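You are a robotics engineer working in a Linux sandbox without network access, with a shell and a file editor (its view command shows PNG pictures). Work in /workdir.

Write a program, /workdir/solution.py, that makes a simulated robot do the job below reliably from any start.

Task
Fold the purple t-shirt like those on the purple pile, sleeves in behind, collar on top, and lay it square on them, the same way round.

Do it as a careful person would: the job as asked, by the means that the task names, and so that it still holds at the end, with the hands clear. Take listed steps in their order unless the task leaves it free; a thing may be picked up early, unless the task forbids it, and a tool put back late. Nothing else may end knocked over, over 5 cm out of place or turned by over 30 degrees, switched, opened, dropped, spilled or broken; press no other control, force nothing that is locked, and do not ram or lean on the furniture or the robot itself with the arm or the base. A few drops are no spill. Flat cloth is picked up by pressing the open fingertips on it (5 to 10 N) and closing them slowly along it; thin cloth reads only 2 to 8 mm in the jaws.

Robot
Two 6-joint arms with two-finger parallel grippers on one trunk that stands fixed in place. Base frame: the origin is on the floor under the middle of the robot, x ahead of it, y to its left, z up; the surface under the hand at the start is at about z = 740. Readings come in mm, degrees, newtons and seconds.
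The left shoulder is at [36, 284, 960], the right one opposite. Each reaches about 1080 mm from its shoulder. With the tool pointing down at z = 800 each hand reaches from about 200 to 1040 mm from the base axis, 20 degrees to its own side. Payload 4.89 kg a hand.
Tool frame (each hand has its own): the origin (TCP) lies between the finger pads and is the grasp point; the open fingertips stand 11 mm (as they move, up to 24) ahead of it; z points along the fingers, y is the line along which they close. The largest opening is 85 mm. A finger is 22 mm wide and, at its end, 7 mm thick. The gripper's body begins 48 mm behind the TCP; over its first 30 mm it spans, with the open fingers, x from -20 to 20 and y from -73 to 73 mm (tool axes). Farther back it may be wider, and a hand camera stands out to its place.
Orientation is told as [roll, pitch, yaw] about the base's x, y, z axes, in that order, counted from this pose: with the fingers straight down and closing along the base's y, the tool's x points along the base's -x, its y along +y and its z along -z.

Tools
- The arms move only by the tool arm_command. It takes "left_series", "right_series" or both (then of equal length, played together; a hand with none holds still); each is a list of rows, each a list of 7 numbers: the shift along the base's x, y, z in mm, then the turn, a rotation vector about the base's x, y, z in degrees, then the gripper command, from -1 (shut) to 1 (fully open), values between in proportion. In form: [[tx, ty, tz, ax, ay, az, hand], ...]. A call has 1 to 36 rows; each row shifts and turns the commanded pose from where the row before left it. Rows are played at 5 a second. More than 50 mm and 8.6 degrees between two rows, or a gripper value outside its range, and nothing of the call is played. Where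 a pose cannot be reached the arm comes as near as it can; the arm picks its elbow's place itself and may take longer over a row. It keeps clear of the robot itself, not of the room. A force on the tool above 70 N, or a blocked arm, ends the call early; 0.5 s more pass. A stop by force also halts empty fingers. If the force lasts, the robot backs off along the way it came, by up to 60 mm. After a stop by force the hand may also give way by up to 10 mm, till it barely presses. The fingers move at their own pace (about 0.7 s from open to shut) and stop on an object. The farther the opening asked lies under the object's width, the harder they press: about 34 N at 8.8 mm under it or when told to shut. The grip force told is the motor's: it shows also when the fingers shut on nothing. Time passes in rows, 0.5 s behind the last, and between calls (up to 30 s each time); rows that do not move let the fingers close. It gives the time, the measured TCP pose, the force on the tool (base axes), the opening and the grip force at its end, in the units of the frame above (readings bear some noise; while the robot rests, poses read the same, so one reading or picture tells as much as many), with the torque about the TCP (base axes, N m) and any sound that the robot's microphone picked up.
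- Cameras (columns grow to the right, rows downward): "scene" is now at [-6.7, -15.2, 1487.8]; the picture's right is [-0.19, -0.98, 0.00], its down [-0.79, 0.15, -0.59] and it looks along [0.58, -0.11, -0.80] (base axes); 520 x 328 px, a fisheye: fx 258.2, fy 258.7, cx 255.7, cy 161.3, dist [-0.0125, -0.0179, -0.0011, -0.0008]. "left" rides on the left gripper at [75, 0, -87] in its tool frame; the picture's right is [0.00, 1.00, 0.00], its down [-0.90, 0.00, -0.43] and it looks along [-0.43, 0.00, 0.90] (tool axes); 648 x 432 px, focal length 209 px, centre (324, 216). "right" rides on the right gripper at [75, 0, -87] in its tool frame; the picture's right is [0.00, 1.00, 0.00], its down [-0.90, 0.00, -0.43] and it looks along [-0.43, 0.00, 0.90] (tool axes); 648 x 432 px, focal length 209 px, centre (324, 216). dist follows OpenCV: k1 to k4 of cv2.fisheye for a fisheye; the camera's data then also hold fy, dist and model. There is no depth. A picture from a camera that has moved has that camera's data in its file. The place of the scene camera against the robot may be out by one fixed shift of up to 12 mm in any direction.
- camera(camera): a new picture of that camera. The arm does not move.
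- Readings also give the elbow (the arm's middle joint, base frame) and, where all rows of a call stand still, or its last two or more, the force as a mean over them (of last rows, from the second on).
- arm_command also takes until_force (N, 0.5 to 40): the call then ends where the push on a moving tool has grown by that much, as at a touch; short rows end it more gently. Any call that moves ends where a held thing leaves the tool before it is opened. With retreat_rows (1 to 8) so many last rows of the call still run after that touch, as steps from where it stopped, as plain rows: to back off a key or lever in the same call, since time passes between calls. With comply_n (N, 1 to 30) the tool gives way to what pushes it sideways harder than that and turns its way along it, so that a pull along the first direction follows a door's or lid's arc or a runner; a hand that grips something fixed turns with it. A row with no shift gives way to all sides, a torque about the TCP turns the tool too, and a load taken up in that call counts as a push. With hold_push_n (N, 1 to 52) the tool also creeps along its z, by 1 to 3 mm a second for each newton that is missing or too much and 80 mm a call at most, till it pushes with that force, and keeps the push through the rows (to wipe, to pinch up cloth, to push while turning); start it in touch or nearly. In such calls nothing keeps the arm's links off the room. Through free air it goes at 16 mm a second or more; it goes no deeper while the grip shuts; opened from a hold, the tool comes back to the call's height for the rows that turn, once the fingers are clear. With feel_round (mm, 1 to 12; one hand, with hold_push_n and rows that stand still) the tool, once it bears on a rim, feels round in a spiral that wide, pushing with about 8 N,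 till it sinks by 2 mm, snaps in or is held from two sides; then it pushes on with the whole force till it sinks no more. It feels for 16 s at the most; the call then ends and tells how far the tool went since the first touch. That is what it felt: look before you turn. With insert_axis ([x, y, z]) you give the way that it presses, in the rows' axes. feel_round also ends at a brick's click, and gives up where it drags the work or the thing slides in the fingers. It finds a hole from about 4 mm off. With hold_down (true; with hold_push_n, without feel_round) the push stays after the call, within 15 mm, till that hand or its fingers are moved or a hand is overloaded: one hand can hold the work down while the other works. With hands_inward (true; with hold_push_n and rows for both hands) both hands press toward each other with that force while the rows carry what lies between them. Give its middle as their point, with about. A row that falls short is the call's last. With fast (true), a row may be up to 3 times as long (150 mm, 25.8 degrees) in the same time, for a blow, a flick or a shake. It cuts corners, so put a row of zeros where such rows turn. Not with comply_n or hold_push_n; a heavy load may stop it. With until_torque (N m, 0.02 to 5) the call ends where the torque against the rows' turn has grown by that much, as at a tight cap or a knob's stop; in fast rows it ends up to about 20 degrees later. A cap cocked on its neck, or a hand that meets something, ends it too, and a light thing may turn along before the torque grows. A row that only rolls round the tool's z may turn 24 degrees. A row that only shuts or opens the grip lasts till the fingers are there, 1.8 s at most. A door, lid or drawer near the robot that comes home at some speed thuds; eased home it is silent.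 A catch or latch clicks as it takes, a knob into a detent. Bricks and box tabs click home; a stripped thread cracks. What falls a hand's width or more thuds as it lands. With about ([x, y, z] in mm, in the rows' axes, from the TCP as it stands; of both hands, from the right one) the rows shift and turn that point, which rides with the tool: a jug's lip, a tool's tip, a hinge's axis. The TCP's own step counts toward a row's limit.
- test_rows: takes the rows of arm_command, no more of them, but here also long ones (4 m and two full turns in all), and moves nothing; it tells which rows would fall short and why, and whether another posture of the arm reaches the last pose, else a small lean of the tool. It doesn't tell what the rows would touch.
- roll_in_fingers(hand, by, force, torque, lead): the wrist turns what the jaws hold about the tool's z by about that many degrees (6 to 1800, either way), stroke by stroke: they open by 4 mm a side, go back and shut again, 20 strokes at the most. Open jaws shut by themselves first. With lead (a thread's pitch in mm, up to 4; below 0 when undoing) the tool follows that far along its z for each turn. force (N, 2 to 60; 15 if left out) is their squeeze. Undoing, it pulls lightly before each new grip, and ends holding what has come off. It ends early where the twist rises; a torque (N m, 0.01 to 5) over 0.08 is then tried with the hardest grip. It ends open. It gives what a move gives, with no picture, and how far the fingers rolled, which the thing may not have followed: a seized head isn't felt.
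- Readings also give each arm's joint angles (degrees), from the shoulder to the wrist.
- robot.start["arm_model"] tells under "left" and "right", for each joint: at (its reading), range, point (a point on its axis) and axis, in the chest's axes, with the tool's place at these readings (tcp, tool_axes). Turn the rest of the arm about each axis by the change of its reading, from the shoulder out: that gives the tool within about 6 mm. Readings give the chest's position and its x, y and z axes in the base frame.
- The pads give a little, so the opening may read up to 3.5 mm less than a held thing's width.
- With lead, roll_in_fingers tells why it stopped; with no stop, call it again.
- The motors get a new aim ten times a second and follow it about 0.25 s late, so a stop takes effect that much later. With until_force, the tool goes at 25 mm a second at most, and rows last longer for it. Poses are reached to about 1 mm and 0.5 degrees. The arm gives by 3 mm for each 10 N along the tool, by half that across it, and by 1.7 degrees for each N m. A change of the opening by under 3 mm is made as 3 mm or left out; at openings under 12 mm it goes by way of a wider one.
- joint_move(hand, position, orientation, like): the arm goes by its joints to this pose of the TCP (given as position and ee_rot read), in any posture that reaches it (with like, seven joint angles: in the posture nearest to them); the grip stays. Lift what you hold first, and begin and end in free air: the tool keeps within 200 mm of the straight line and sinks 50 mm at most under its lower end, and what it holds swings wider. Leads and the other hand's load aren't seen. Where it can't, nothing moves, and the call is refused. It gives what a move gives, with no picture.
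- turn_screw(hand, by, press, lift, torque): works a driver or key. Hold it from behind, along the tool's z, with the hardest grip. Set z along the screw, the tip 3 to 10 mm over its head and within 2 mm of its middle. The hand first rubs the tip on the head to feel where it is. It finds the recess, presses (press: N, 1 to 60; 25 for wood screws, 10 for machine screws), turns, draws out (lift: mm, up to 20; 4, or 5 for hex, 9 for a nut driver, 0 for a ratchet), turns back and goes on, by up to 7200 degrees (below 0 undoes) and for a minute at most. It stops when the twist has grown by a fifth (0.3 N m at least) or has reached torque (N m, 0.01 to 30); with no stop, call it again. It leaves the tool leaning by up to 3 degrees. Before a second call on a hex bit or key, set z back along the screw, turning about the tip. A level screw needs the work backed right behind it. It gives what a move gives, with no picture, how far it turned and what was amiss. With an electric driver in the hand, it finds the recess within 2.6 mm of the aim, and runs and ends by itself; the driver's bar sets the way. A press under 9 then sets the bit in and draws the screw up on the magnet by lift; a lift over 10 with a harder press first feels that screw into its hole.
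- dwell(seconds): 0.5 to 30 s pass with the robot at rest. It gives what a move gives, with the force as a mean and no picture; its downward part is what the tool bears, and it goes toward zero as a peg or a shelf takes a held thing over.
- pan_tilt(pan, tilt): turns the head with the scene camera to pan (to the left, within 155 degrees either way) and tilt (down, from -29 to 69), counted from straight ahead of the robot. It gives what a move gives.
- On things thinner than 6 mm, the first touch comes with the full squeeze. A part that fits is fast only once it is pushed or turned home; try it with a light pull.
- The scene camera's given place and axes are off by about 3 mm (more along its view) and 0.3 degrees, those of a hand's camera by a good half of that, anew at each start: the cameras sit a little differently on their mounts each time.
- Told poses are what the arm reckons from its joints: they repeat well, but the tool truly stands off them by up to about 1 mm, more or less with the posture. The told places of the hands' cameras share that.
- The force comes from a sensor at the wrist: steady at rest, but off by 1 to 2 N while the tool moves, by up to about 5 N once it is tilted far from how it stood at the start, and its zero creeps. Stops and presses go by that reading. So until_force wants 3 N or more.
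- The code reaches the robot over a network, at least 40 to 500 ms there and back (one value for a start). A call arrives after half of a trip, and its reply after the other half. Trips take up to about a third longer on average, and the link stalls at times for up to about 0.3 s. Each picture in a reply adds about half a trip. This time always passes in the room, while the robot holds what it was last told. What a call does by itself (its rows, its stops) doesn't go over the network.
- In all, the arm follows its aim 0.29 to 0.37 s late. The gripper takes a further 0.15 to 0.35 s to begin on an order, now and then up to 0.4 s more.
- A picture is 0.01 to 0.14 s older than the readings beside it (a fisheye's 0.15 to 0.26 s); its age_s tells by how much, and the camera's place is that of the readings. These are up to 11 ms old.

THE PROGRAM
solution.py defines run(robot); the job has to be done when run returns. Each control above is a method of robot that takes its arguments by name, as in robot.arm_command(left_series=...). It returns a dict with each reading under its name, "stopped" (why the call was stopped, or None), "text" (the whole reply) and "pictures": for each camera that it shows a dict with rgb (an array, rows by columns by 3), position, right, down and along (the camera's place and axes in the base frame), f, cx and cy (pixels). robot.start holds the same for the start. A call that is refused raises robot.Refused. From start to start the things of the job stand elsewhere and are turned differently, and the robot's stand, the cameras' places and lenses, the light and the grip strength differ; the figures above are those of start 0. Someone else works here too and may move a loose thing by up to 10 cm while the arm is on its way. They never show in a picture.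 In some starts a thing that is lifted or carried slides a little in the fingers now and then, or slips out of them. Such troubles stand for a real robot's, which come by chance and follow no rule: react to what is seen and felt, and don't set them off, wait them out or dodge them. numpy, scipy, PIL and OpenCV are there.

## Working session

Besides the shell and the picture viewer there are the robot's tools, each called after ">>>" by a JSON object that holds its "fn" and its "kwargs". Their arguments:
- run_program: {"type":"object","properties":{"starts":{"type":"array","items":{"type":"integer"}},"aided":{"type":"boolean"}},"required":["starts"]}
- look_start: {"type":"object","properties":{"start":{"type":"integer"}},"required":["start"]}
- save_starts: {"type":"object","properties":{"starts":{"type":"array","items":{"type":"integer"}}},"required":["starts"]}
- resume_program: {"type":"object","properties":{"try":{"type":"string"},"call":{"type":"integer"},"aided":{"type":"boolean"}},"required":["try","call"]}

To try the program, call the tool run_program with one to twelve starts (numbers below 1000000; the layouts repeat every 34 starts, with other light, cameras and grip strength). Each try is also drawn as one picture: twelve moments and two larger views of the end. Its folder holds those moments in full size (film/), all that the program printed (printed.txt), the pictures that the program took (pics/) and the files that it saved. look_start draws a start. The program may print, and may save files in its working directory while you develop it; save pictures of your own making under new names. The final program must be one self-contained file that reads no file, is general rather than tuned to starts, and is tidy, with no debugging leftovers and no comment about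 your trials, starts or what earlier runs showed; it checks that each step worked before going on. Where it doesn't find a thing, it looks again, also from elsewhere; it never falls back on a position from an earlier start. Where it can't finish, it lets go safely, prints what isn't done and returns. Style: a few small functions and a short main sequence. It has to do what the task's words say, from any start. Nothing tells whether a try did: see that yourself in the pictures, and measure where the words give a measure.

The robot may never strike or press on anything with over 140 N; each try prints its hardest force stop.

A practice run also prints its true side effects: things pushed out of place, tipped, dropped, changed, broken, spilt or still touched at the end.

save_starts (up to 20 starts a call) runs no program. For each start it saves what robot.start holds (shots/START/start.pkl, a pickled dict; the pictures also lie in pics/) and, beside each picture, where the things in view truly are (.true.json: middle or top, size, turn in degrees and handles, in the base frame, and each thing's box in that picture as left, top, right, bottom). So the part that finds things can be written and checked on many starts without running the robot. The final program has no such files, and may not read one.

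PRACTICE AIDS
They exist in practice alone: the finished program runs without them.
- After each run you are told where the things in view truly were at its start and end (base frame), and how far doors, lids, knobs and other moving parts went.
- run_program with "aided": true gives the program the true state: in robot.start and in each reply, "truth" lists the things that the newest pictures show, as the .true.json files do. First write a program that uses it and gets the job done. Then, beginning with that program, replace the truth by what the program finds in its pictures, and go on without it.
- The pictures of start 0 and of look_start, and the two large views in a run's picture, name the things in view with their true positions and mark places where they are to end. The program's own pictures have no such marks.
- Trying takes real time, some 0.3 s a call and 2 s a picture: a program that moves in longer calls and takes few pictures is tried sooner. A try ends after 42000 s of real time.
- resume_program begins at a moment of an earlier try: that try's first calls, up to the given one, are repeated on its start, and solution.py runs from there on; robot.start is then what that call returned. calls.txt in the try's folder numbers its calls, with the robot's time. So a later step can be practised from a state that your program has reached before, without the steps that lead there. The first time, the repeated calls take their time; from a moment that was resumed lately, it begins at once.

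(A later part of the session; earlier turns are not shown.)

>>> {"fn": "run_program", "kwargs": {"starts": [205,217,232,218,223,236,208,211], "aided": true}}

```text
start 205: the program ran to its end; ended at 316 s after 127 calls; force stops 0; side effects: none; picture: runs/021_start205/film.png
truly, at the start (base frame, mm): purple t-shirt middle [687.0, 4.0, 766.0], its own corners (two of the hem, then the upper outer ends) [[655.0, 100.0, 742.0], [661.0, -66.0, 742.0], [688.0, -64.0, 756.0], [722.0, 74.0, 741.0]], the middle of its top edge [721.0, -116.0, 748.0], 20% lying open; folded purple t-shirt middle [526.0, -178.0, 771.0], turned -129.0 degrees; folded purple t-shirt middle [541.0, -180.0, 750.0], turned -131.0 degrees
truly, at the end (base frame, mm): purple t-shirt middle [523.0, -161.0, 793.0], its own corners (two of the hem, then the upper outer ends) [[635.0, -216.0, 782.0], [537.0, -305.0, 793.0], [568.0, -127.0, 791.0], [503.0, -209.0, 792.0]], the middle of its top edge [619.0, -220.0, 791.0], 29% lying open

start 217: the program ran to its end; ended at 446 s after 176 calls; force stops 0; side effects: none; picture: runs/021_start217/film.png
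truly, at the start (base frame, mm): purple t-shirt middle [751.0, 63.0, 766.0], its own corners (two of the hem, then the upper outer ends) [[686.0, 139.0, 742.0], [753.0, -13.0, 742.0], [777.0, 0.0, 756.0], [757.0, 141.0, 741.0]], the middle of its top edge [828.0, -36.0, 748.0], 20% lying open; folded purple t-shirt middle [461.0, -62.0, 771.0], turned -134.0 degrees; folded purple t-shirt middle [470.0, -65.0, 750.0], turned -137.0 degrees
truly, at the end (base frame, mm): purple t-shirt middle [890.0, 152.0, 747.0], its own corners (two of the hem, then the upper outer ends) [[692.0, 14.0, 743.0], [844.0, -132.0, 742.0], [874.0, 242.0, 752.0], [863.0, 320.0, 741.0]], the middle of its top edge [1067.0, 300.0, 742.0], 64% lying open
Not done: the shirt could not be folded

start 232: the program ran to its end; ended at 397 s after 157 calls; force stops 0; side effects: moon tee on the floor; picture: runs/021_start232/film.png
truly, at the start (base frame, mm): purple t-shirt middle [821.0, -16.0, 766.0], its own corners (two of the hem, then the upper outer ends) [[778.0, 75.0, 742.0], [803.0, -90.0, 742.0], [830.0, -84.0, 756.0], [847.0, 57.0, 741.0]], the middle of its top edge [869.0, -132.0, 748.0], 20% lying open; folded purple t-shirt middle [585.0, -243.0, 771.0], turned -143.0 degrees; folded purple t-shirt middle [589.0, -253.0, 750.0], turned -146.0 degrees
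truly, at the end (base frame, mm): purple t-shirt middle [317.0, -253.0, 27.0], its own corners (two of the hem, then the upper outer ends) [[309.0, -131.0, 10.0], [167.0, -264.0, 10.0], [331.0, -96.0, 1.0], [332.0, -218.0, 9.0]], the middle of its top edge [323.0, -335.0, 2.0], 20% lying open
Not done: the shirt could not be folded

start 218: the program ran to its end; ended at 388 s after 167 calls; force stops 0; side effects: none; picture: runs/021_start218/film.png
truly, at the start (base frame, mm): purple t-shirt middle [708.0, -169.0, 766.0], its own corners (two of the hem, then the upper outer ends) [[640.0, -95.0, 742.0], [712.0, -245.0, 742.0], [736.0, -231.0, 756.0], [711.0, -91.0, 741.0]], the middle of its top edge [788.0, -265.0, 748.0], 20% lying open; folded purple t-shirt middle [784.0, -458.0, 771.0], turned -95.0 degrees; folded purple t-shirt middle [793.0, -459.0, 750.0], turned -97.0 degrees
truly, at the end (base frame, mm): purple t-shirt middle [776.0, -66.0, 756.0], its own corners (two of the hem, then the upper outer ends) [[662.0, 58.0, 742.0], [681.0, -151.0, 742.0], [710.0, -67.0, 749.0], [925.0, 15.0, 744.0]], the middle of its top edge [838.0, -184.0, 744.0], 42% lying open
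Not done: the shirt could not be folded

start 223: the program ran to its end; ended at 389 s after 147 calls; force stops 0; side effects: none; picture: runs/021_start223/film.png
truly, at the start (base frame, mm): purple t-shirt middle [514.0, 270.0, 766.0], its own corners (two of the hem, then the upper outer ends) [[435.0, 333.0, 742.0], [530.0, 196.0, 742.0], [552.0, 213.0, 756.0], [506.0, 348.0, 741.0]], the middle of its top edge [608.0, 188.0, 748.0], 20% lying open; folded purple t-shirt middle [469.0, -7.0, 771.0], turned -96.0 degrees; folded purple t-shirt middle [478.0, -10.0, 750.0], turned -99.0 degrees
truly, at the end (base frame, mm): purple t-shirt middle [669.0, 374.0, 749.0], its own corners (two of the hem, then the upper outer ends) [[872.0, 201.0, 742.0], [925.0, 430.0, 745.0], [552.0, 565.0, 745.0], [563.0, 245.0, 747.0]], the middle of its top edge [522.0, 455.0, 742.0], 74% lying open
Not done: the shirt could not be folded

start 236: the program ran to its end; ended at 520 s after 191 calls; force stops 0; side effects: none; picture: runs/021_start236/film.png
truly, at the start (base frame, mm): purple t-shirt middle [707.0, -307.0, 766.0], its own corners (two of the hem, then the upper outer ends) [[657.0, -220.0, 742.0], [695.0, -381.0, 742.0], [721.0, -374.0, 756.0], [728.0, -231.0, 741.0]], the middle of its top edge [764.0, -418.0, 748.0], 20% lying open; folded purple t-shirt middle [453.0, -485.0, 771.0], turned -128.0 degrees; folded purple t-shirt middle [468.0, -486.0, 750.0], turned -131.0 degrees
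truly, at the end (base frame, mm): purple t-shirt middle [454.0, -475.0, 796.0], its own corners (two of the hem, then the upper outer ends) [[602.0, -468.0, 788.0], [484.0, -586.0, 787.0], [483.0, -459.0, 809.0], [448.0, -468.0, 794.0]], the middle of its top edge [548.0, -526.0, 783.0], 27% lying open; folded purple t-shirt middle [453.0, -485.0, 771.0], turned -128.0 degrees; folded purple t-shirt middle [468.0, -486.0, 750.0], turned -131.0 degrees
Not done: the shirt lies on the pile, but a part sticks out and it is bunched up

start 208: the program ran to its end; ended at 348 s after 136 calls; force stops 0; side effects: none; picture: runs/021_start208/film.png
truly, at the start (base frame, mm): purple t-shirt middle [476.0, 45.0, 766.0], its own corners (two of the hem, then the upper outer ends) [[382.0, 81.0, 742.0], [513.0, -21.0, 742.0], [529.0, 2.0, 756.0], [444.0, 116.0, 741.0]], the middle of its top edge [590.0, -6.0, 748.0], 20% lying open; folded purple t-shirt middle [482.0, -256.0, 771.0], turned -71.0 degrees; folded purple t-shirt middle [491.0, -243.0, 750.0], turned -74.0 degrees
truly, at the end (base frame, mm): purple t-shirt middle [519.0, 110.0, 747.0], its own corners (two of the hem, then the upper outer ends) [[785.0, 96.0, 742.0], [705.0, -69.0, 754.0], [401.0, 180.0, 753.0], [498.0, 347.0, 741.0]], the middle of its top edge [323.0, 150.0, 745.0], 67% lying open
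Not done: the shirt could not be folded

start 211: the program ran to its end; ended at 265 s after 115 calls; force stops 0; side effects: none; picture: runs/021_start211/film.png
truly, at the start (base frame, mm): purple t-shirt middle [630.0, 43.0, 766.0], its own corners (two of the hem, then the upper outer ends) [[568.0, 122.0, 742.0], [629.0, -32.0, 742.0], [654.0, -20.0, 756.0], [640.0, 121.0, 741.0]], the middle of its top edge [703.0, -58.0, 748.0], 20% lying open; folded purple t-shirt middle [681.0, -274.0, 771.0], turned -93.0 degrees; folded purple t-shirt middle [690.0, -274.0, 750.0], turned -96.0 degrees
truly, at the end (base frame, mm): purple t-shirt middle [677.0, -277.0, 794.0], its own corners (two of the hem, then the upper outer ends) [[792.0, -215.0, 784.0], [755.0, -329.0, 791.0], [709.0, -235.0, 792.0], [667.0, -300.0, 787.0]], the middle of its top edge [765.0, -290.0, 784.0], 26% lying open
```

```bash
cd /workdir; cat > dev/lg.sh <<'E'
#!/bin/bash
awk '/^#/{if(match($0,/t=[0-9.]+ real=[0-9]+/))t=substr($0,RSTART+2,RLENGTH-2); n=$1} /^==/&&!/cap/{print n,t,$0} /^ +!/{print "   ",$0} /stopped/{print substr($0,1,12), substr($0,index($0,"stopped"))}' runs/$1/log.txt | sed -E 's/([0-9]\.[0-9][0-9])[0-9]+/\1/g; s/centre=array//; s/heading=//; s/, length=0, width=0//; s/ real=/\//; s/== //; s/ +/ /g' | cut -c1-${2:-150}
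E
chmod +x dev/lg.sh; for s in 232 205 211; do echo "--- $s"; dev/lg.sh 021_start$s; done
```

```text
--- 232
#16 45.7/81 pushed Box(([ 777.2, -449.1]), 307.64, length=211.59, width=195.38)
#16 45.7/81 LOOK area 33037.5 print 125.0 support 244 Box(([1101.7, -265.3]), 117.82)
#16 45.7/81 holds [(8.1, 510)]
#20 arm_co stopped in row 4 (right hand): the force on the tool changed by as much as was asked; the commanded pose now lies on the
#21 63.7/293 print pixels 46
#21 63.7/293 lay 1.3 Box(([ 460.1, -293.4]), 45) 1 1 237.25
#28 78.3/506 LOOK area 58306.25 print 0.0 support 348 Box(([ 437.7, -286.7]), 40.49)
#28 78.3/506 holds [(11.1, 510), (13.0, 510), (18.2, 510), (18.4, 510)]
#32 arm_co stopped in row 15 (right hand): the force on the tool changed by as much as was asked; the commanded pose now lies on th
#33 97.3/733 print pixels 6
#33 97.3/733 lay 15.8 Box(([ 760.5, -273.2]), 135) -1 1 487.44
#40 111.2/872 LOOK area 73318.75 print 0.0 support 354 Box(([ 537.9, -347.5]), 18.95)
#40 111.2/872 holds [(11.4, 510), (12.5, 510), (12.7, 510), (13.0, 510), (17.3, 510)]
#44 arm_co stopped in row 18 (left hand): the force on the tool changed by as much as was asked; the commanded pose now lies on the
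#45 134.4/1170 print pixels 12
#45 134.4/1170 lay 16.8 Box(([ 778. , -255.4]), 135) -1 1 550.50
#52 148.5/1386 LOOK area 92531.25 print 0.0 support 794 Box(([ 744.2, -508.5]), 91.68)
#52 148.5/1386 holds [(2.8, 455), (4.4, 455), (8.9, 400), (10.9, 510), (11.7, 510)]
#56 arm_co stopped in row 3 (right hand): the force on the tool changed by as much as was asked; the commanded pose now lies on the
#57 164.7/1632 print pixels 389
#57 164.7/1632 lay 13.3 Box(([740.3, 27.2]), 225) -1 -1 226.70
#64 181.6/1885 LOOK area 151300.0 print 4975.0 support 880 Box(([ 442.8, -274.5]), 46.18)
#64 181.6/1885 side 1 [0. 0. 0.6 0.2 2.2 0.3]
#64 181.6/1885 side -1 [0. 0.4 0.6 0.2 1.3 0.3]
#64 181.6/1885 holds [(4.3, 400), (5.2, 490), (5.6, 490), (9.8, 455), (9.8, 510)]
#68 arm_co stopped in row 3 (left hand): the force on the tool changed by as much as was asked; the commanded pose now lies on the 
#69 195.0/2110 print pixels 377
#69 195.0/2110 lay 9.5 Box(([ 725.1, -273.5]), 135) -1 -1 412.96
#76 207.8/2343 LOOK area 136025.0 print 5125.0 support 900 Box(([ 501.9, -358.8]), 44.02)
#76 207.8/2343 side 1 [0.1 0. 0.2 0.1 0.2 0. ]
#76 207.8/2343 side -1 [0.1 0.3 2. 0.1 0.2 0. ]
#76 207.8/2343 plan 5.48 Box(([ 989.5, -182.9]), 140) 1 ['left', 'right']
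#78 219.9/2623 op1 reads [3.5, 3.8]
#85 233.8/2881 crease 0.03 -121 bent 0.6
#85 233.8/2881 second: nape [448. 92.] 0.89 seam 241 hem -3 tip [371. 264.] creases 0.02
#85 233.8/2881 grips ('left', 'right') [356. 149. 19. 34.] [ 345. -122. 19. -15.]
#94 254.6/3240 strip Box(([827.4, -32.8]), 141.84, length=448.51, width=203.53) out 10.0 off [225.8 3.6] widths [197. 206. 209. 205. 200.]
#96 264.9/3446 slide 150 held {'left': array([419.7, -82.8]), 'right': array([413.4, 76. ])} op3 reads {'left': 3.5, 'right': 6.4} op2 side right
#99 268.1/3541 hem 662.96 None
#106 277.2/3754 faults: moon [-48. 10.] turn 4 out 5 creases 0.12
#106 277.2/3754 packet Box(([811.6, -25.2]), 318.67, length=207.19, width=218.93) []
#106 277.2/3754 TROUBLE the shirt is not folded square
#113 283.6/3763 LOOK area 45131.25 print 4956.25 support 158 Box(([543.9, 218.9]), -43.89)
#115 295.0/4134 apart reads [4.5, 5.1]
#117 arm_co stopped in row 3 (left hand): the force on the tool changed by as much as was asked; the commanded pose now lies on the 
#117 300.3/4263 TROUBLE the cloth slipped
#128 320.5/4568 LOOK area 44268.75 print 1625.0 support 249 Box(([1014.8, -1.2]), 207.46)
#128 320.5/4568 holds [(8.2, 510), (11.6, 510), (12.2, 510)]
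#132 arm_co stopped in row 4 (left hand): the force on the tool changed by as much as was asked; the commanded pose now lies on the 
#133 333.2/4832 print pixels 6
#133 333.2/4832 lay 19.2 Box(([ 389.4, -294. ]), 45) 1 1 393.84
#140 348.1/5115 LOOK area 82218.75 print 2556.25 support 446 Box(([ 553.2, -504.6]), 125.50)
#146 367.8/5279 pushed Box(([ 591. , -224.8]), 306.71, length=212.15, width=196.29)
#151 376.2/5287 pushed Box(([ 566. , -233.1]), 301.30, length=212.63, width=196.07)
#156 389.4/5298 pushed Box(([ 588.8, -252.1]), 304.70, length=211.79, width=196.12)
--- 205
#10 27.6/63 LOOK area 35137.5 print 418.75 support 271 Box(([ 952.4, -259.4]), 115.55)
#10 27.6/63 holds [(11.1, 510)]
#14 arm_co stopped in row 6 (left hand): the force on the tool changed by as much as was asked; the commanded pose now lies on the 
#15 41.4/296 print pixels 534
#15 41.4/296 lay 3.6 Box(([888.3, -88.8]), 135) -1 -1 286.76
#28 75.9/565 pushed Box(([ 713.6, -358.2]), 318.32, length=213.16, width=194.21)
#28 75.9/565 LOOK area 116143.75 print 4431.25 support 462 Box(([754., 227.]), 284.37)
#28 75.9/565 side 1 [1.3 1.6 3.9 0.9 4.1 0.6]
#28 75.9/565 side -1 [1.9 0.4 2.2 0.9 2.1 0.6]
#28 75.9/565 holds [(8.1, 490), (10.3, 490), (11.0, 510), (11.9, 400), (12.2, 400)]
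#32 arm_co stopped in row 4 (right hand): the force on the tool changed by as much as was asked; the commanded pose now lies on the
#33 95.1/717 print pixels 341
#33 95.1/717 lay 4.4 Box(([922.8, -52.7]), 135) -1 -1 291.44
#40 111.3/830 LOOK area 144787.5 print 4243.75 support 553 Box(([931.3, -81.1]), 121.94)
#40 111.3/830 side 1 [0.8 0.7 1. 1.2 1.2 0.3]
#40 111.3/830 side -1 [1.1 0.1 1.1 1.2 1.1 0.3]
#40 111.3/830 holds [(5.1, 455), (10.0, 400), (10.6, 510), (12.4, 510), (18.5, 490)]
#44 arm_co stopped in row 4 (left hand): the force on the tool changed by as much as was asked; the commanded pose now lies on the 
#45 128.3/1036 print pixels 0
#45 128.3/1036 lay 10.7 Box(([511.5, 168.4]), -30) 1 1 241.51
#52 141.7/1159 LOOK area 159081.25 print 4593.75 support 1062 Box(([886. , -51.9]), 151.74)
#52 141.7/1159 side 1 [1.1 0. 0.8 0.9 2.1 0.2]
#52 141.7/1159 side -1 [1.4 0. 1. 0.9 0.5 0.2]
#52 141.7/1159 holds [(3.1, 490), (4.0, 400), (4.4, 400), (7.9, 455), (9.4, 510)]
#56 arm_co stopped in row 3 (left hand): the force on the tool changed by as much as was asked; the commanded pose now lies on the 
#57 158.5/1369 print pixels 342
#57 158.5/1369 lay 7.2 Box(([922.8, -52.7]), 135) -1 -1 316.79
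#64 173.4/1509 LOOK area 172475.0 print 4681.25 support 1071 Box(([940.9, -60.8]), 135.95)
#64 173.4/1509 side 1 [0. 0. 0.5 0.3 0. 0. ]
#64 173.4/1509 side -1 [0. 0. 0.4 0.3 0. 0. ]
#64 173.4/1509 plan 2.48 Box(([958.9, -87.3]), 150) 1 ['left', 'right']
#66 181.5/1610 op1 reads [3.1, 3.5]
#73 195.5/1872 crease 0.04 -125 bent 0.8
#73 195.5/1872 second: nape [464. 95.] 0.89 seam 242 hem -1 tip [358. 266.] creases 0.06
#73 195.5/1872 grips ('left', 'right') [361. 152. 21. 35.] [ 356. -125. 21. -16.]
#82 213.2/2130 strip Box(([770.1, 33.4]), 151.50, length=461.78, width=203.34) out 10.0 off [234. 7.4] widths [208. 208. 206. 204. 201.]
#84 223.4/2388 slide 150 held {'left': array([437.3, -82. ]), 'right': array([431.1, 77.5])} op3 reads {'left': 3.9, 'right': 6.6} op2 side right
#87 227.6/2587 hem 668.11 None
#94 236.8/2823 faults: moon [-58. 12.] turn 10 out 6 creases 0.17
#94 236.8/2823 packet Box(([742.6, 22.7]), 333.61, length=223.41, width=225.49) []
#100 255.1/2845 pushed Box(([ 522.1, -173.1]), 319.34, length=211.84, width=194.75)
#102 261.4/2856 pile Box(([ 521.4, -172.3]), 319.32, length=212.18, width=194.74)
#102 261.4/2856 corners {'left': array([108.7, 82. ]), 'right': array([105.1, -82. ])}
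#104 270.9/3097 op4 reads [10.9, 7.0]
#113 285.8/3518 faults: moon [-50. 12.] turn 7 out 13 creases 0.16
#113 285.8/3518 END []
#116 291.4/3525 side view [26 27 29 29 30 31 32 32 34 40 39 39 36 32 31 33 34 35 35 37 37 36 33 0 0] 39.0
#119 300.2/3584 patted
#123 306.8/3591 faults: moon [-50. 13.] turn 7 out 13 creases 0.16
#123 306.8/3591 END []
#126 312.4/3598 side view [26 27 29 30 30 31 33 32 33 31 31 31 32 32 32 33 34 33 31 29 31 29 27 0 0] 33.0
#126 312.4/3598 after pat []
--- 211
#10 18.3/42 LOOK area 33881.25 print 18.75 support 280 Box(([ 967.8, -117.6]), 133.80)
#10 18.3/42 holds [(8.8, 510)]
#14 arm_co stopped in row 5 (right hand): the force on the tool changed by as much as was asked; the commanded pose now lies on the
#15 36.7/368 print pixels 635
#15 36.7/368 lay 0.6 Box(([962., 99.]), 180) -1 -1 265.80
#22 49.1/539 LOOK area 110712.5 print 3643.75 support 440 Box(([634.5, 244.6]), -33.08)
#22 49.1/539 holds [(7.5, 490), (10.1, 400), (11.4, 400), (13.2, 510), (13.2, 510)]
#26 arm_co stopped in row 3 (right hand): the force on the tool changed by as much as was asked; the commanded pose now lies on the
#27 65.7/735 print pixels 2
#27 65.7/735 lay 3.2 Box(([687., 399.]), -75) 1 1 262.45
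#34 79.6/858 LOOK area 114550.0 print 4300.0 support 442 Box(([658.8, 489.5]), 306.88)
#34 79.6/858 holds [(8.4, 400), (10.3, 510), (12.1, 510), (14.0, 510), (19.7, 490)]
#38 arm_co stopped in row 3 (left hand): the force on the tool changed by as much as was asked; the commanded pose now lies on the 
#39 95.2/1007 print pixels 0
#39 95.2/1007 lay 0.6 Box(([512., 199.]), 0) 1 1 409.28
#46 108.0/1125 LOOK area 139937.5 print 5056.25 support 650 Box(([650.1, 402.6]), 259.20)
#46 108.0/1125 side 1 [0. 0. 0.7 0.8 3.7 1.2]
#46 108.0/1125 side -1 [0.3 0.5 0.4 0.8 6.6 1.2]
#46 108.0/1125 holds [(4.7, 400), (9.1, 455), (9.4, 510), (11.1, 510), (17.3, 400)]
#50 arm_co stopped in row 3 (left hand): the force on the tool changed by as much as was asked; the commanded pose now lies on the 
#51 123.6/1339 print pixels 586
#51 123.6/1339 lay 0.2 Box(([912., 199.]), 180) -1 -1 429.77
#58 134.4/1447 LOOK area 157156.25 print 5112.5 support 1219 Box(([771.8, 401.4]), 276.01)
#58 134.4/1447 side 1 [0. 0. 0.1 0.1 0.8 0.1]
#58 134.4/1447 side -1 [0. 0.3 0.2 0.1 0.4 0.1]
#58 134.4/1447 plan 3.01 Box(([937., 399.]), 230) -1 ['right', 'left']
#60 145.4/1578 op1 reads [5.3, 3.9]
#67 158.4/1811 crease -0.02 117 bent 2.8
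#67 158.4/1811 second: nape [457. 100.] 0.89 seam 242 hem -18 tip [ 344. -253.] creases 0.11
#67 158.4/1811 grips ('right', 'left') [ 337. -140. 4. -30.] [340. 119. 4. 11.]
#76 179.4/2165 strip Box(([812.3, 231.2]), 229.35, length=460.62, width=203.69) out 16.0 off [227.6 -0.5] widths [208. 207. 210. 204. 199.]
#78 189.7/2455 slide 300 held {'left': array([431.6, -76.4]), 'right': array([434.1, 80.4])} op3 reads {'left': 6.7, 'right': 7.3} op2 side left
#81 194.7/2687 hem 659.00 None
#88 204.1/2907 faults: moon [-48. -12.] turn 5 out 6 creases 0.09
#88 204.1/2907 packet Box(([701.9, 106.9]), 410.18, length=228.59, width=212.66) []
#90 207.0/2913 pile Box(([ 682. , -276.1]), 354.16, length=211.36, width=193.77)
#90 207.0/2913 corners {'left': array([104.5, 82. ]), 'right': array([104.1, -82. ])}
#92 216.6/3129 op4 reads [11.5, 10.9]
#101 235.5/3636 faults: moon [-39. -11.] turn -1 out 10 creases 0.10
#101 235.5/3636 END []
#104 241.2/3644 side view [30 32 34 33 33 33 33 34 35 37 37 39 43 44 41 39 39 41 42 43 45 45 44 13 0] 45.0
#107 249.7/3725 patted
#111 256.3/3731 faults: moon [-40. -11.] turn 0 out 10 creases 0.07
#111 256.3/3731 END []
#114 261.9/3738 side view [30 32 33 33 33 33 33 35 35 36 35 35 36 37 35 33 31 33 36 37 37 37 37 17 0] 37.0
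#114 261.9/3738 after pat []
```

```bash
cd /workdir; sed -i 's|/stopped/{|/stopped/\&\&!/as much as was asked/{|' dev/lg.sh; for s in 217 218 223; do echo "--- $s"; dev/lg.sh 021_start$s 135 | grep -v "print pixels"; done
```

```text
--- 217
#16 49.1/96 pushed Box(([ 714.8, -306.8]), 313.65, length=213.18, width=195.98)
#16 49.1/96 LOOK area 35037.5 print 306.25 support 289 Box(([1098.8, -75.2]), 137.86)
#16 49.1/96 holds [(8.2, 510)]
#21 68.2/358 lay 1.9 Box(([1012.8, 18.6]), 165) -1 -1 292.16
#28 81.3/564 LOOK area 113081.25 print 5150.0 support 365 Box(([725.4, 242.5]), 313.94)
#28 81.3/564 holds [(8.5, 490), (9.1, 400), (10.8, 510), (13.6, 510), (18.2, 510)]
#33 94.5/728 lay 3.2 Box(([ 343.2, -166.1]), 45) 1 1 175.00
#40 109.6/873 LOOK area 125568.75 print 3118.75 support 476 Box(([ 277.2, -174.8]), 48.58)
#40 109.6/873 side 1 [1.2 1.6 1.8 0.6 5.1 0.7]
#40 109.6/873 side -1 [0. 0.2 0.7 0.6 0.2 0.7]
#40 109.6/873 holds [(7.6, 400), (11.1, 510), (11.5, 510), (13.7, 400), (19.3, 510)]
#45 122.0/1003 lay 1.8 Box(([924.2, 35.3]), 135) -1 -1 391.46
#52 135.0/1152 LOOK area 155581.25 print 5262.5 support 968 Box(([669. , -24.1]), 39.70)
#52 135.0/1152 side 1 [0. 0. 0.2 0.2 0.1 0. ]
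#52 135.0/1152 side -1 [0. 0.8 0.3 0.2 0.1 0. ]
#52 135.0/1152 plan 3.86 Box(([925.1, -35.4]), 150) 1 ['left', 'right']
#54 144.8/1237 op1 reads [3.3, 3.6]
#62 161.7/1475 crease 0.02 -119 bent 1.4
#62 161.7/1475 second: nape [466. 87.] 0.87 seam 214 hem -7 tip [339. 265.] creases 0.02
#62 161.7/1475 TROUBLE the open side does not lie flat
#69 168.1/1483 LOOK area 123887.5 print 0.0 support 843 Box(([973.4, 10.5]), 158.10)
#69 168.1/1483 holds [(2.3, 455), (3.1, 400), (8.7, 490), (9.5, 510), (9.7, 400)]
#74 180.6/1653 lay 3.3 Box(([907.2, -18. ]), 135) -1 -1 218.63
#81 195.0/1936 LOOK area 133431.25 print 4987.5 support 617 Box(([647.8, 296.6]), -48.27)
#81 195.0/1936 side 1 [1.1 0. 0.7 0.7 0.2 0.1]
#81 195.0/1936 side -1 [0.1 0. 0.4 0.7 1.1 0.1]
#81 195.0/1936 holds [(3.6, 400), (5.0, 490), (6.9, 455), (9.6, 510), (10.4, 510)]
#86 213.9/2241 lay 5.2 Box(([586.9, 155. ]), -15) 1 1 425.99
#93 228.2/2537 LOOK area 151743.75 print 5056.25 support 834 Box(([777.1, 314.9]), 246.71)
#93 228.2/2537 side 1 [1.4 0. 0.8 0.1 1.2 0.3]
#93 228.2/2537 side -1 [0. 0. 0.4 0.1 1.2 0.3]
#93 228.2/2537 holds [(2.0, 455), (2.4, 455), (3.7, 400), (7.1, 400), (9.2, 510)]
#98 242.4/2829 lay 5.1 Box(([567.3, 313.9]), -45) 1 1 230.98
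#105 257.9/3098 LOOK area 152950.0 print 5187.5 support 928 Box(([864.8, -3.6]), 135.48)
#105 257.9/3098 side 1 [0.3 0. 1.2 1.7 0.7 0. ]
#105 257.9/3098 side -1 [1.6 0. 1.3 1.7 0. 0. ]
#105 257.9/3098 holds [(3.0, 490), (3.7, 400), (7.0, 455), (9.7, 510), (9.9, 510)]
#110 273.3/3350 lay 9.6 Box(([924.6, -0.1]), 135) -1 -1 319.89
#117 287.6/3559 LOOK area 169262.5 print 5393.75 support 975 Box(([946.8, -4.2]), 134.69)
#117 287.6/3559 side 1 [0. 0. 0.5 0.3 1.8 0.2]
#117 287.6/3559 side -1 [0. 0. 0.3 0.3 0.3 0.2]
#117 287.6/3559 holds [(1.3, 455), (2.9, 400), (7.7, 490), (11.3, 510), (18.2, 510)]
#122 302.2/3755 lay 5.9 Box(([584.8, 331.8]), -45) 1 1 239.89
#129 315.6/4025 LOOK area 152931.25 print 4618.75 support 866 Box(([905.2, 23.4]), 135.69)
#129 315.6/4025 side 1 [2. 0. 1. 1.7 1.1 0.4]
#129 315.6/4025 side -1 [0.2 0. 1.6 1.7 1.2 0.4]
#129 315.6/4025 holds [(3.3, 400), (4.1, 490), (5.8, 455), (9.3, 510), (10.2, 510)]
#134 333.3/4271 lay 5.4 Box(([586.9, 155. ]), -15) 1 1 426.97
#141 346.8/4399 LOOK area 151606.25 print 4831.25 support 783 Box(([673.1, -88.7]), 82.39)
#141 346.8/4399 side 1 [0. 0. 0.8 1. 0.2 0.1]
#141 346.8/4399 side -1 [0. 0. 1.1 1. 0.4 0.1]
#141 346.8/4399 plan 3.86 Box(([925.1, -35.4]), 150) 1 ['left', 'right']
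#143 358.1/4549 op1 reads [2.6, 3.6]
#150 374.1/4819 crease 0.02 -125 bent 1.0
#150 374.1/4819 second: nape [445. 102.] 0.87 seam 233 hem 1 tip [373. 229.] creases 0.23
#150 374.1/4819 TROUBLE the open side does not lie flat
#157 380.4/4827 LOOK area 117018.75 print 0.0 support 717 Box(([957. , 6.6]), 151.37)
#157 380.4/4827 holds [(3.8, 400), (8.5, 490), (9.5, 510), (9.7, 510), (9.8, 510)]
#162 401.0/5230 lay 4.9 Box(([959.2, 71. ]), 150) -1 -1 473.53
#169 416.6/5417 LOOK area 117925.0 print 0.0 support 563 Box(([771.4, -69.4]), 52.45)
#175 437.3/5437 pushed Box(([467.5, -55.8]), 316.86, length=213.65, width=196.04)
--- 218
#10 20.2/45 LOOK area 34612.5 print 112.5 support 289 Box(([1056.8, -300.8]), 138.67)
#10 20.2/45 holds [(8.6, 510)]
#15 35.4/304 lay 0.5 Box(([967.2, 12.6]), 180) -1 -1 282.62
#22 48.7/499 LOOK area 117268.75 print 3443.75 support 491 Box(([621.1, 131.2]), -26.65)
#22 48.7/499 side 1 [2.8 1.4 1.5 0.8 1. 0.4]
#22 48.7/499 side -1 [1.8 0.1 1. 0.8 2.8 0.4]
#22 48.7/499 holds [(5.3, 490), (8.6, 400), (9.1, 400), (11.0, 510), (11.0, 510)]
#27 63.6/655 lay 1.3 Box(([678.6, 377.3]), -75) 1 1 236.54
#34 80.8/815 LOOK area 132925.0 print 0.0 support 553 Box(([667.9, 432.6]), 297.77)
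#34 80.8/815 holds [(11.3, 510), (11.4, 510), (13.2, 510), (18.8, 510)]
#39 95.9/989 lay 0.4 Box(([967.2, 12.6]), 180) -1 -1 291.27
#46 109.4/1137 LOOK area 139850.0 print 4637.5 support 592 Box(([581.3, 26.3]), 347.79)
#46 109.4/1137 side 1 [0.6 0. 1.3 1. 1.6 0.5]
#46 109.4/1137 side -1 [0.5 0. 1.7 1. 3.2 0.5]
#46 109.4/1137 holds [(3.8, 490), (7.4, 400), (10.5, 510), (11.0, 510), (13.3, 510)]
#51 122.7/1313 lay 2.6 Box(([491.6, 20.2]), 0) 1 1 300.28
#58 135.7/1471 LOOK area 157168.75 print 4418.75 support 727 Box(([456.1, 20.2]), -0.39)
#58 135.7/1471 side 1 [0. 0. 1. 0.6 1.4 0.2]
#58 135.7/1471 side -1 [0. 0.4 0.7 0.6 0.8 0.2]
#58 135.7/1471 plan 10.08 Box(([ 801.4, -243.6]), 130) -1 ['left', 'right']
#60 149.2/1614 op1 reads [3.3, 5.0]
#68 168.6/1928 crease -0.01 111 bent 3.2
#68 168.6/1928 second: nape [433. 107.] 0.93 seam 217 hem -34 tip [ 369. -240.] creases 0.03
#68 168.6/1928 TROUBLE the open side does not lie flat
#75 175.1/1936 LOOK area 125356.25 print 0.0 support 560 Box(([ 802.7, -280.2]), 125.95)
#75 175.1/1936 holds [(1.4, 455), (2.9, 455), (4.4, 400), (7.3, 400), (8.5, 490)]
#80 188.3/2145 lay 1.1 Box(([ 823.7, -167.8]), 105) -1 -1 222.41
#87 202.7/2519 LOOK area 128137.5 print 3943.75 support 545 Box(([675.5, 220.4]), -69.78)
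#87 202.7/2519 side 1 [0. 0.2 0.5 0.5 1.7 0.1]
#87 202.7/2519 side -1 [0.2 0.1 2.3 0.5 0. 0.1]
#87 202.7/2519 holds [(5.0, 400), (6.0, 490), (7.4, 400), (9.6, 455), (10.3, 510)]
#92 216.8/2818 lay 0.2 Box(([516.5, 21.1]), 0) 1 1 417.21
#99 231.0/3063 LOOK area 139356.25 print 0.0 support 911 Box(([600.5, 255.2]), 270.88)
#99 231.0/3063 holds [(1.6, 455), (2.5, 400), (2.8, 455), (7.9, 490), (8.1, 490)]
#104 245.6/3270 lay 1.0 Box(([ 822.7, -142.8]), 105) -1 -1 216.34
#111 260.6/3489 LOOK area 154562.5 print 3387.5 support 980 Box(([715.9, 277.8]), -75.23)
#111 260.6/3489 side 1 [0. 0. 0.5 0. 0.2 0.1]
#111 260.6/3489 side -1 [0.2 0. 0.3 0. 1. 0.1]
#111 260.6/3489 plan 3.61 Box(([854.4, 358.7]), 230) 1 ['right', 'left']
#113 272.8/3662 op1 reads [2.3, 3.6]
#120 289.9/3945 crease 0.03 -128 bent 1.6
#120 289.9/3945 second: nape [447. 117.] 0.93 seam 229 hem -1 tip [365. 247.] creases 0.10
#120 289.9/3945 grips ('right', 'left') [352. 142. 21. 8.] [ 345. -124. 21. 11.]
#129 307.3/4206 strip Box(([708. , 202.1]), 230.57, length=448.76, width=214.51) out 14.0 off [227.4 3.2] widths [217. 221. 221. 209. 2
#131 314.9/4304 slide 225 held {'left': array([416. , -79.1]), 'right': array([419.8, 76.1])} op3 reads {'left': 4.3, 'right': 5.9} op2
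#134 318.6/4392 hem 665.96 None
#141 327.1/4557 faults: moon [-40. 32.] turn 8 out 10 creases 0.09
#141 327.1/4557 packet Box(([664.3, 115.3]), 411.80, length=208.62, width=255.38) ['its collar is out of place']
#141 327.1/4557 TROUBLE the shirt is not folded square
#148 333.2/4568 LOOK area 52887.5 print 3931.25 support 214 Box(([ 470. , -178.4]), 72.95)
#150 343.5/4847 apart reads [3.3, 3.3]
#153 350.1/5030 lay 1.0 Box(([ 798.7, -168.7]), 105) -1 -1 196.57
#160 363.9/5345 LOOK area 75581.25 print 4425.0 support 183 Box(([793.4, 256.4]), 278.37)
#166 378.6/5358 pushed Box(([ 797.4, -459.5]), 354.22, length=212.14, width=194.15)
--- 223
#10 20.9/51 LOOK area 33881.25 print 312.5 support 253 Box(([882.2, 197.2]), 147.98)
#10 20.9/51 holds [(8.3, 510)]
#15 42.2/415 lay 0.3 Box(([857., 276.]), 165) -1 -1 294.39
#22 57.2/668 LOOK area 114537.5 print 4693.75 support 409 Box(([579.1, 488.7]), -44.92)
#22 57.2/668 holds [(9.0, 490), (11.2, 400), (12.1, 400), (13.0, 510), (13.0, 510)]
#27 72.0/815 lay 6.5 Box(([582., 501.]), -60) 1 1 266.99
#34 86.8/987 LOOK area 150306.25 print 5237.5 support 807 Box(([576.6, 531.3]), 289.85)
#34 86.8/987 side 1 [0. 0.6 0.4 0.8 1.1 1.2]
#34 86.8/987 side -1 [0. 0.6 0.6 0.8 9.1 1.2]
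#34 86.8/987 holds [(4.4, 455), (7.8, 400), (10.1, 400), (10.9, 510), (11.7, 510)]
#39 103.2/1136 lay 7.0 Box(([832., 326.]), 165) -1 -1 252.15
#46 122.7/1354 LOOK area 161637.5 print 5118.75 support 1073 Box(([421.9, 446.8]), -14.26)
#46 122.7/1354 side 1 [0. 0. 0.3 0.9 0.5 0.2]
#46 122.7/1354 side -1 [0. 0. 0.7 0.9 0.9 0.2]
#46 122.7/1354 holds [(3.8, 400), (4.2, 490), (6.1, 455), (10.1, 510), (10.2, 510)]
#51 139.8/1481 lay 0.3 Box(([407., 501.]), -15) 1 1 436.31
#58 154.8/1653 LOOK area 162906.25 print 4800.0 support 1252 Box(([600.5, 656.4]), 248.62)
#58 154.8/1653 side 1 [0. 0. 0.3 0.3 2.3 0.5]
#58 154.8/1653 side -1 [0. 0. 0.3 0.3 3.9 0.5]
#58 154.8/1653 holds [(2.7, 400), (6.4, 455), (6.9, 455), (9.3, 510), (11.0, 510)]
#63 172.9/1998 lay 0.2 Box(([857., 376.]), 165) -1 -1 424.51
#70 187.4/2269 LOOK area 158487.5 print 5256.25 support 1184 Box(([774.8, 615.5]), 259.85)
#70 187.4/2269 side 1 [0. 0. 0.3 0.6 3.4 0.6]
#70 187.4/2269 side -1 [0. 0. 0.3 0.6 1.2 0.6]
#70 187.4/2269 holds [(3.0, 455), (3.4, 455), (3.7, 400), (7.7, 400), (9.6, 510)]
#75 202.6/2526 lay 9.8 Box(([457., 501.]), -30) 1 1 233.32
#82 220.0/2807 LOOK area 159725.0 print 5143.75 support 1079 Box(([818.1, 257.4]), 148.93)
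#82 220.0/2807 side 1 [0. 0. 0.3 0.3 0.5 0.4]
#82 220.0/2807 side -1 [0. 0. 0.4 0.3 2. 0.4]
#82 220.0/2807 plan 12.67 Box(([857., 51.]), 120) 1 ['left', 'right']
#84 229.0/2917 op1 reads [3.2, 3.2]
#91 243.4/3178 crease 0.06 -132 bent 2.5
#91 243.4/3178 second: nape [471. 93.] 0.85 seam 268 hem 19 tip [349. 239.] creases 0.32
#91 243.4/3178 TROUBLE the open side does not lie flat
#98 251.6/3188 LOOK area 132112.5 print 0.0 support 566 Box(([831.6, 46.3]), 112.90)
#98 251.6/3188 holds [(5.0, 490), (10.0, 400), (10.1, 510), (10.3, 510), (10.5, 510)]
#103 266.9/3379 lay 7.4 Box(([407., 451.]), -15) 1 1 300.16
#110 281.8/3609 LOOK area 117956.25 print 4543.75 support 283 Box(([304.8, 415.3]), 370.09)
#110 281.8/3609 side 1 [2.2 2.1 3.7 0.2 2.5 0.4]
#110 281.8/3609 side -1 [0.4 0.8 1.2 0.2 0.4 0.4]
#110 281.8/3609 holds [(12.9, 510), (13.8, 510), (18.0, 510), (22.6, 490)]
#115 299.4/3861 lay 0.3 Box(([432., 451.]), -30) 1 1 244.54
#122 316.3/4166 LOOK area 112075.0 print 5068.75 support 136 Box(([654.1, 609. ]), 255.11)
#122 316.3/4166 holds [(4.7, 455), (9.9, 510), (10.4, 400), (10.8, 510), (11.4, 400)]
#127 330.8/4361 lay 9.8 Box(([457., 476.]), -30) 1 1 211.98
#134 346.4/4571 LOOK area 121693.75 print 5356.25 support 388 Box(([758.5, 253.7]), 143.89)
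#134 346.4/4571 side 1 [0.2 0.9 2.8 1.5 4.3 0.9]
#134 346.4/4571 side -1 [0. 0.3 1.7 1.5 2.4 0.9]
#134 346.4/4571 holds [(8.4, 490), (10.2, 510), (11.4, 510), (18.7, 400), (19.8, 455)]
#139 365.6/4988 lay 10.0 Box(([882., 326.]), 165) -1 -1 305.31
#146 382.8/5342 LOOK area 136275.0 print 4243.75 support 748 Box(([903.8, 318.4]), 166.81)
#146 382.8/5342 side 1 [0. 0. 1.9 4.4 3.7 0.7]
#146 382.8/5342 side -1 [0. 0.1 1.8 4.4 4. 0.7]
```

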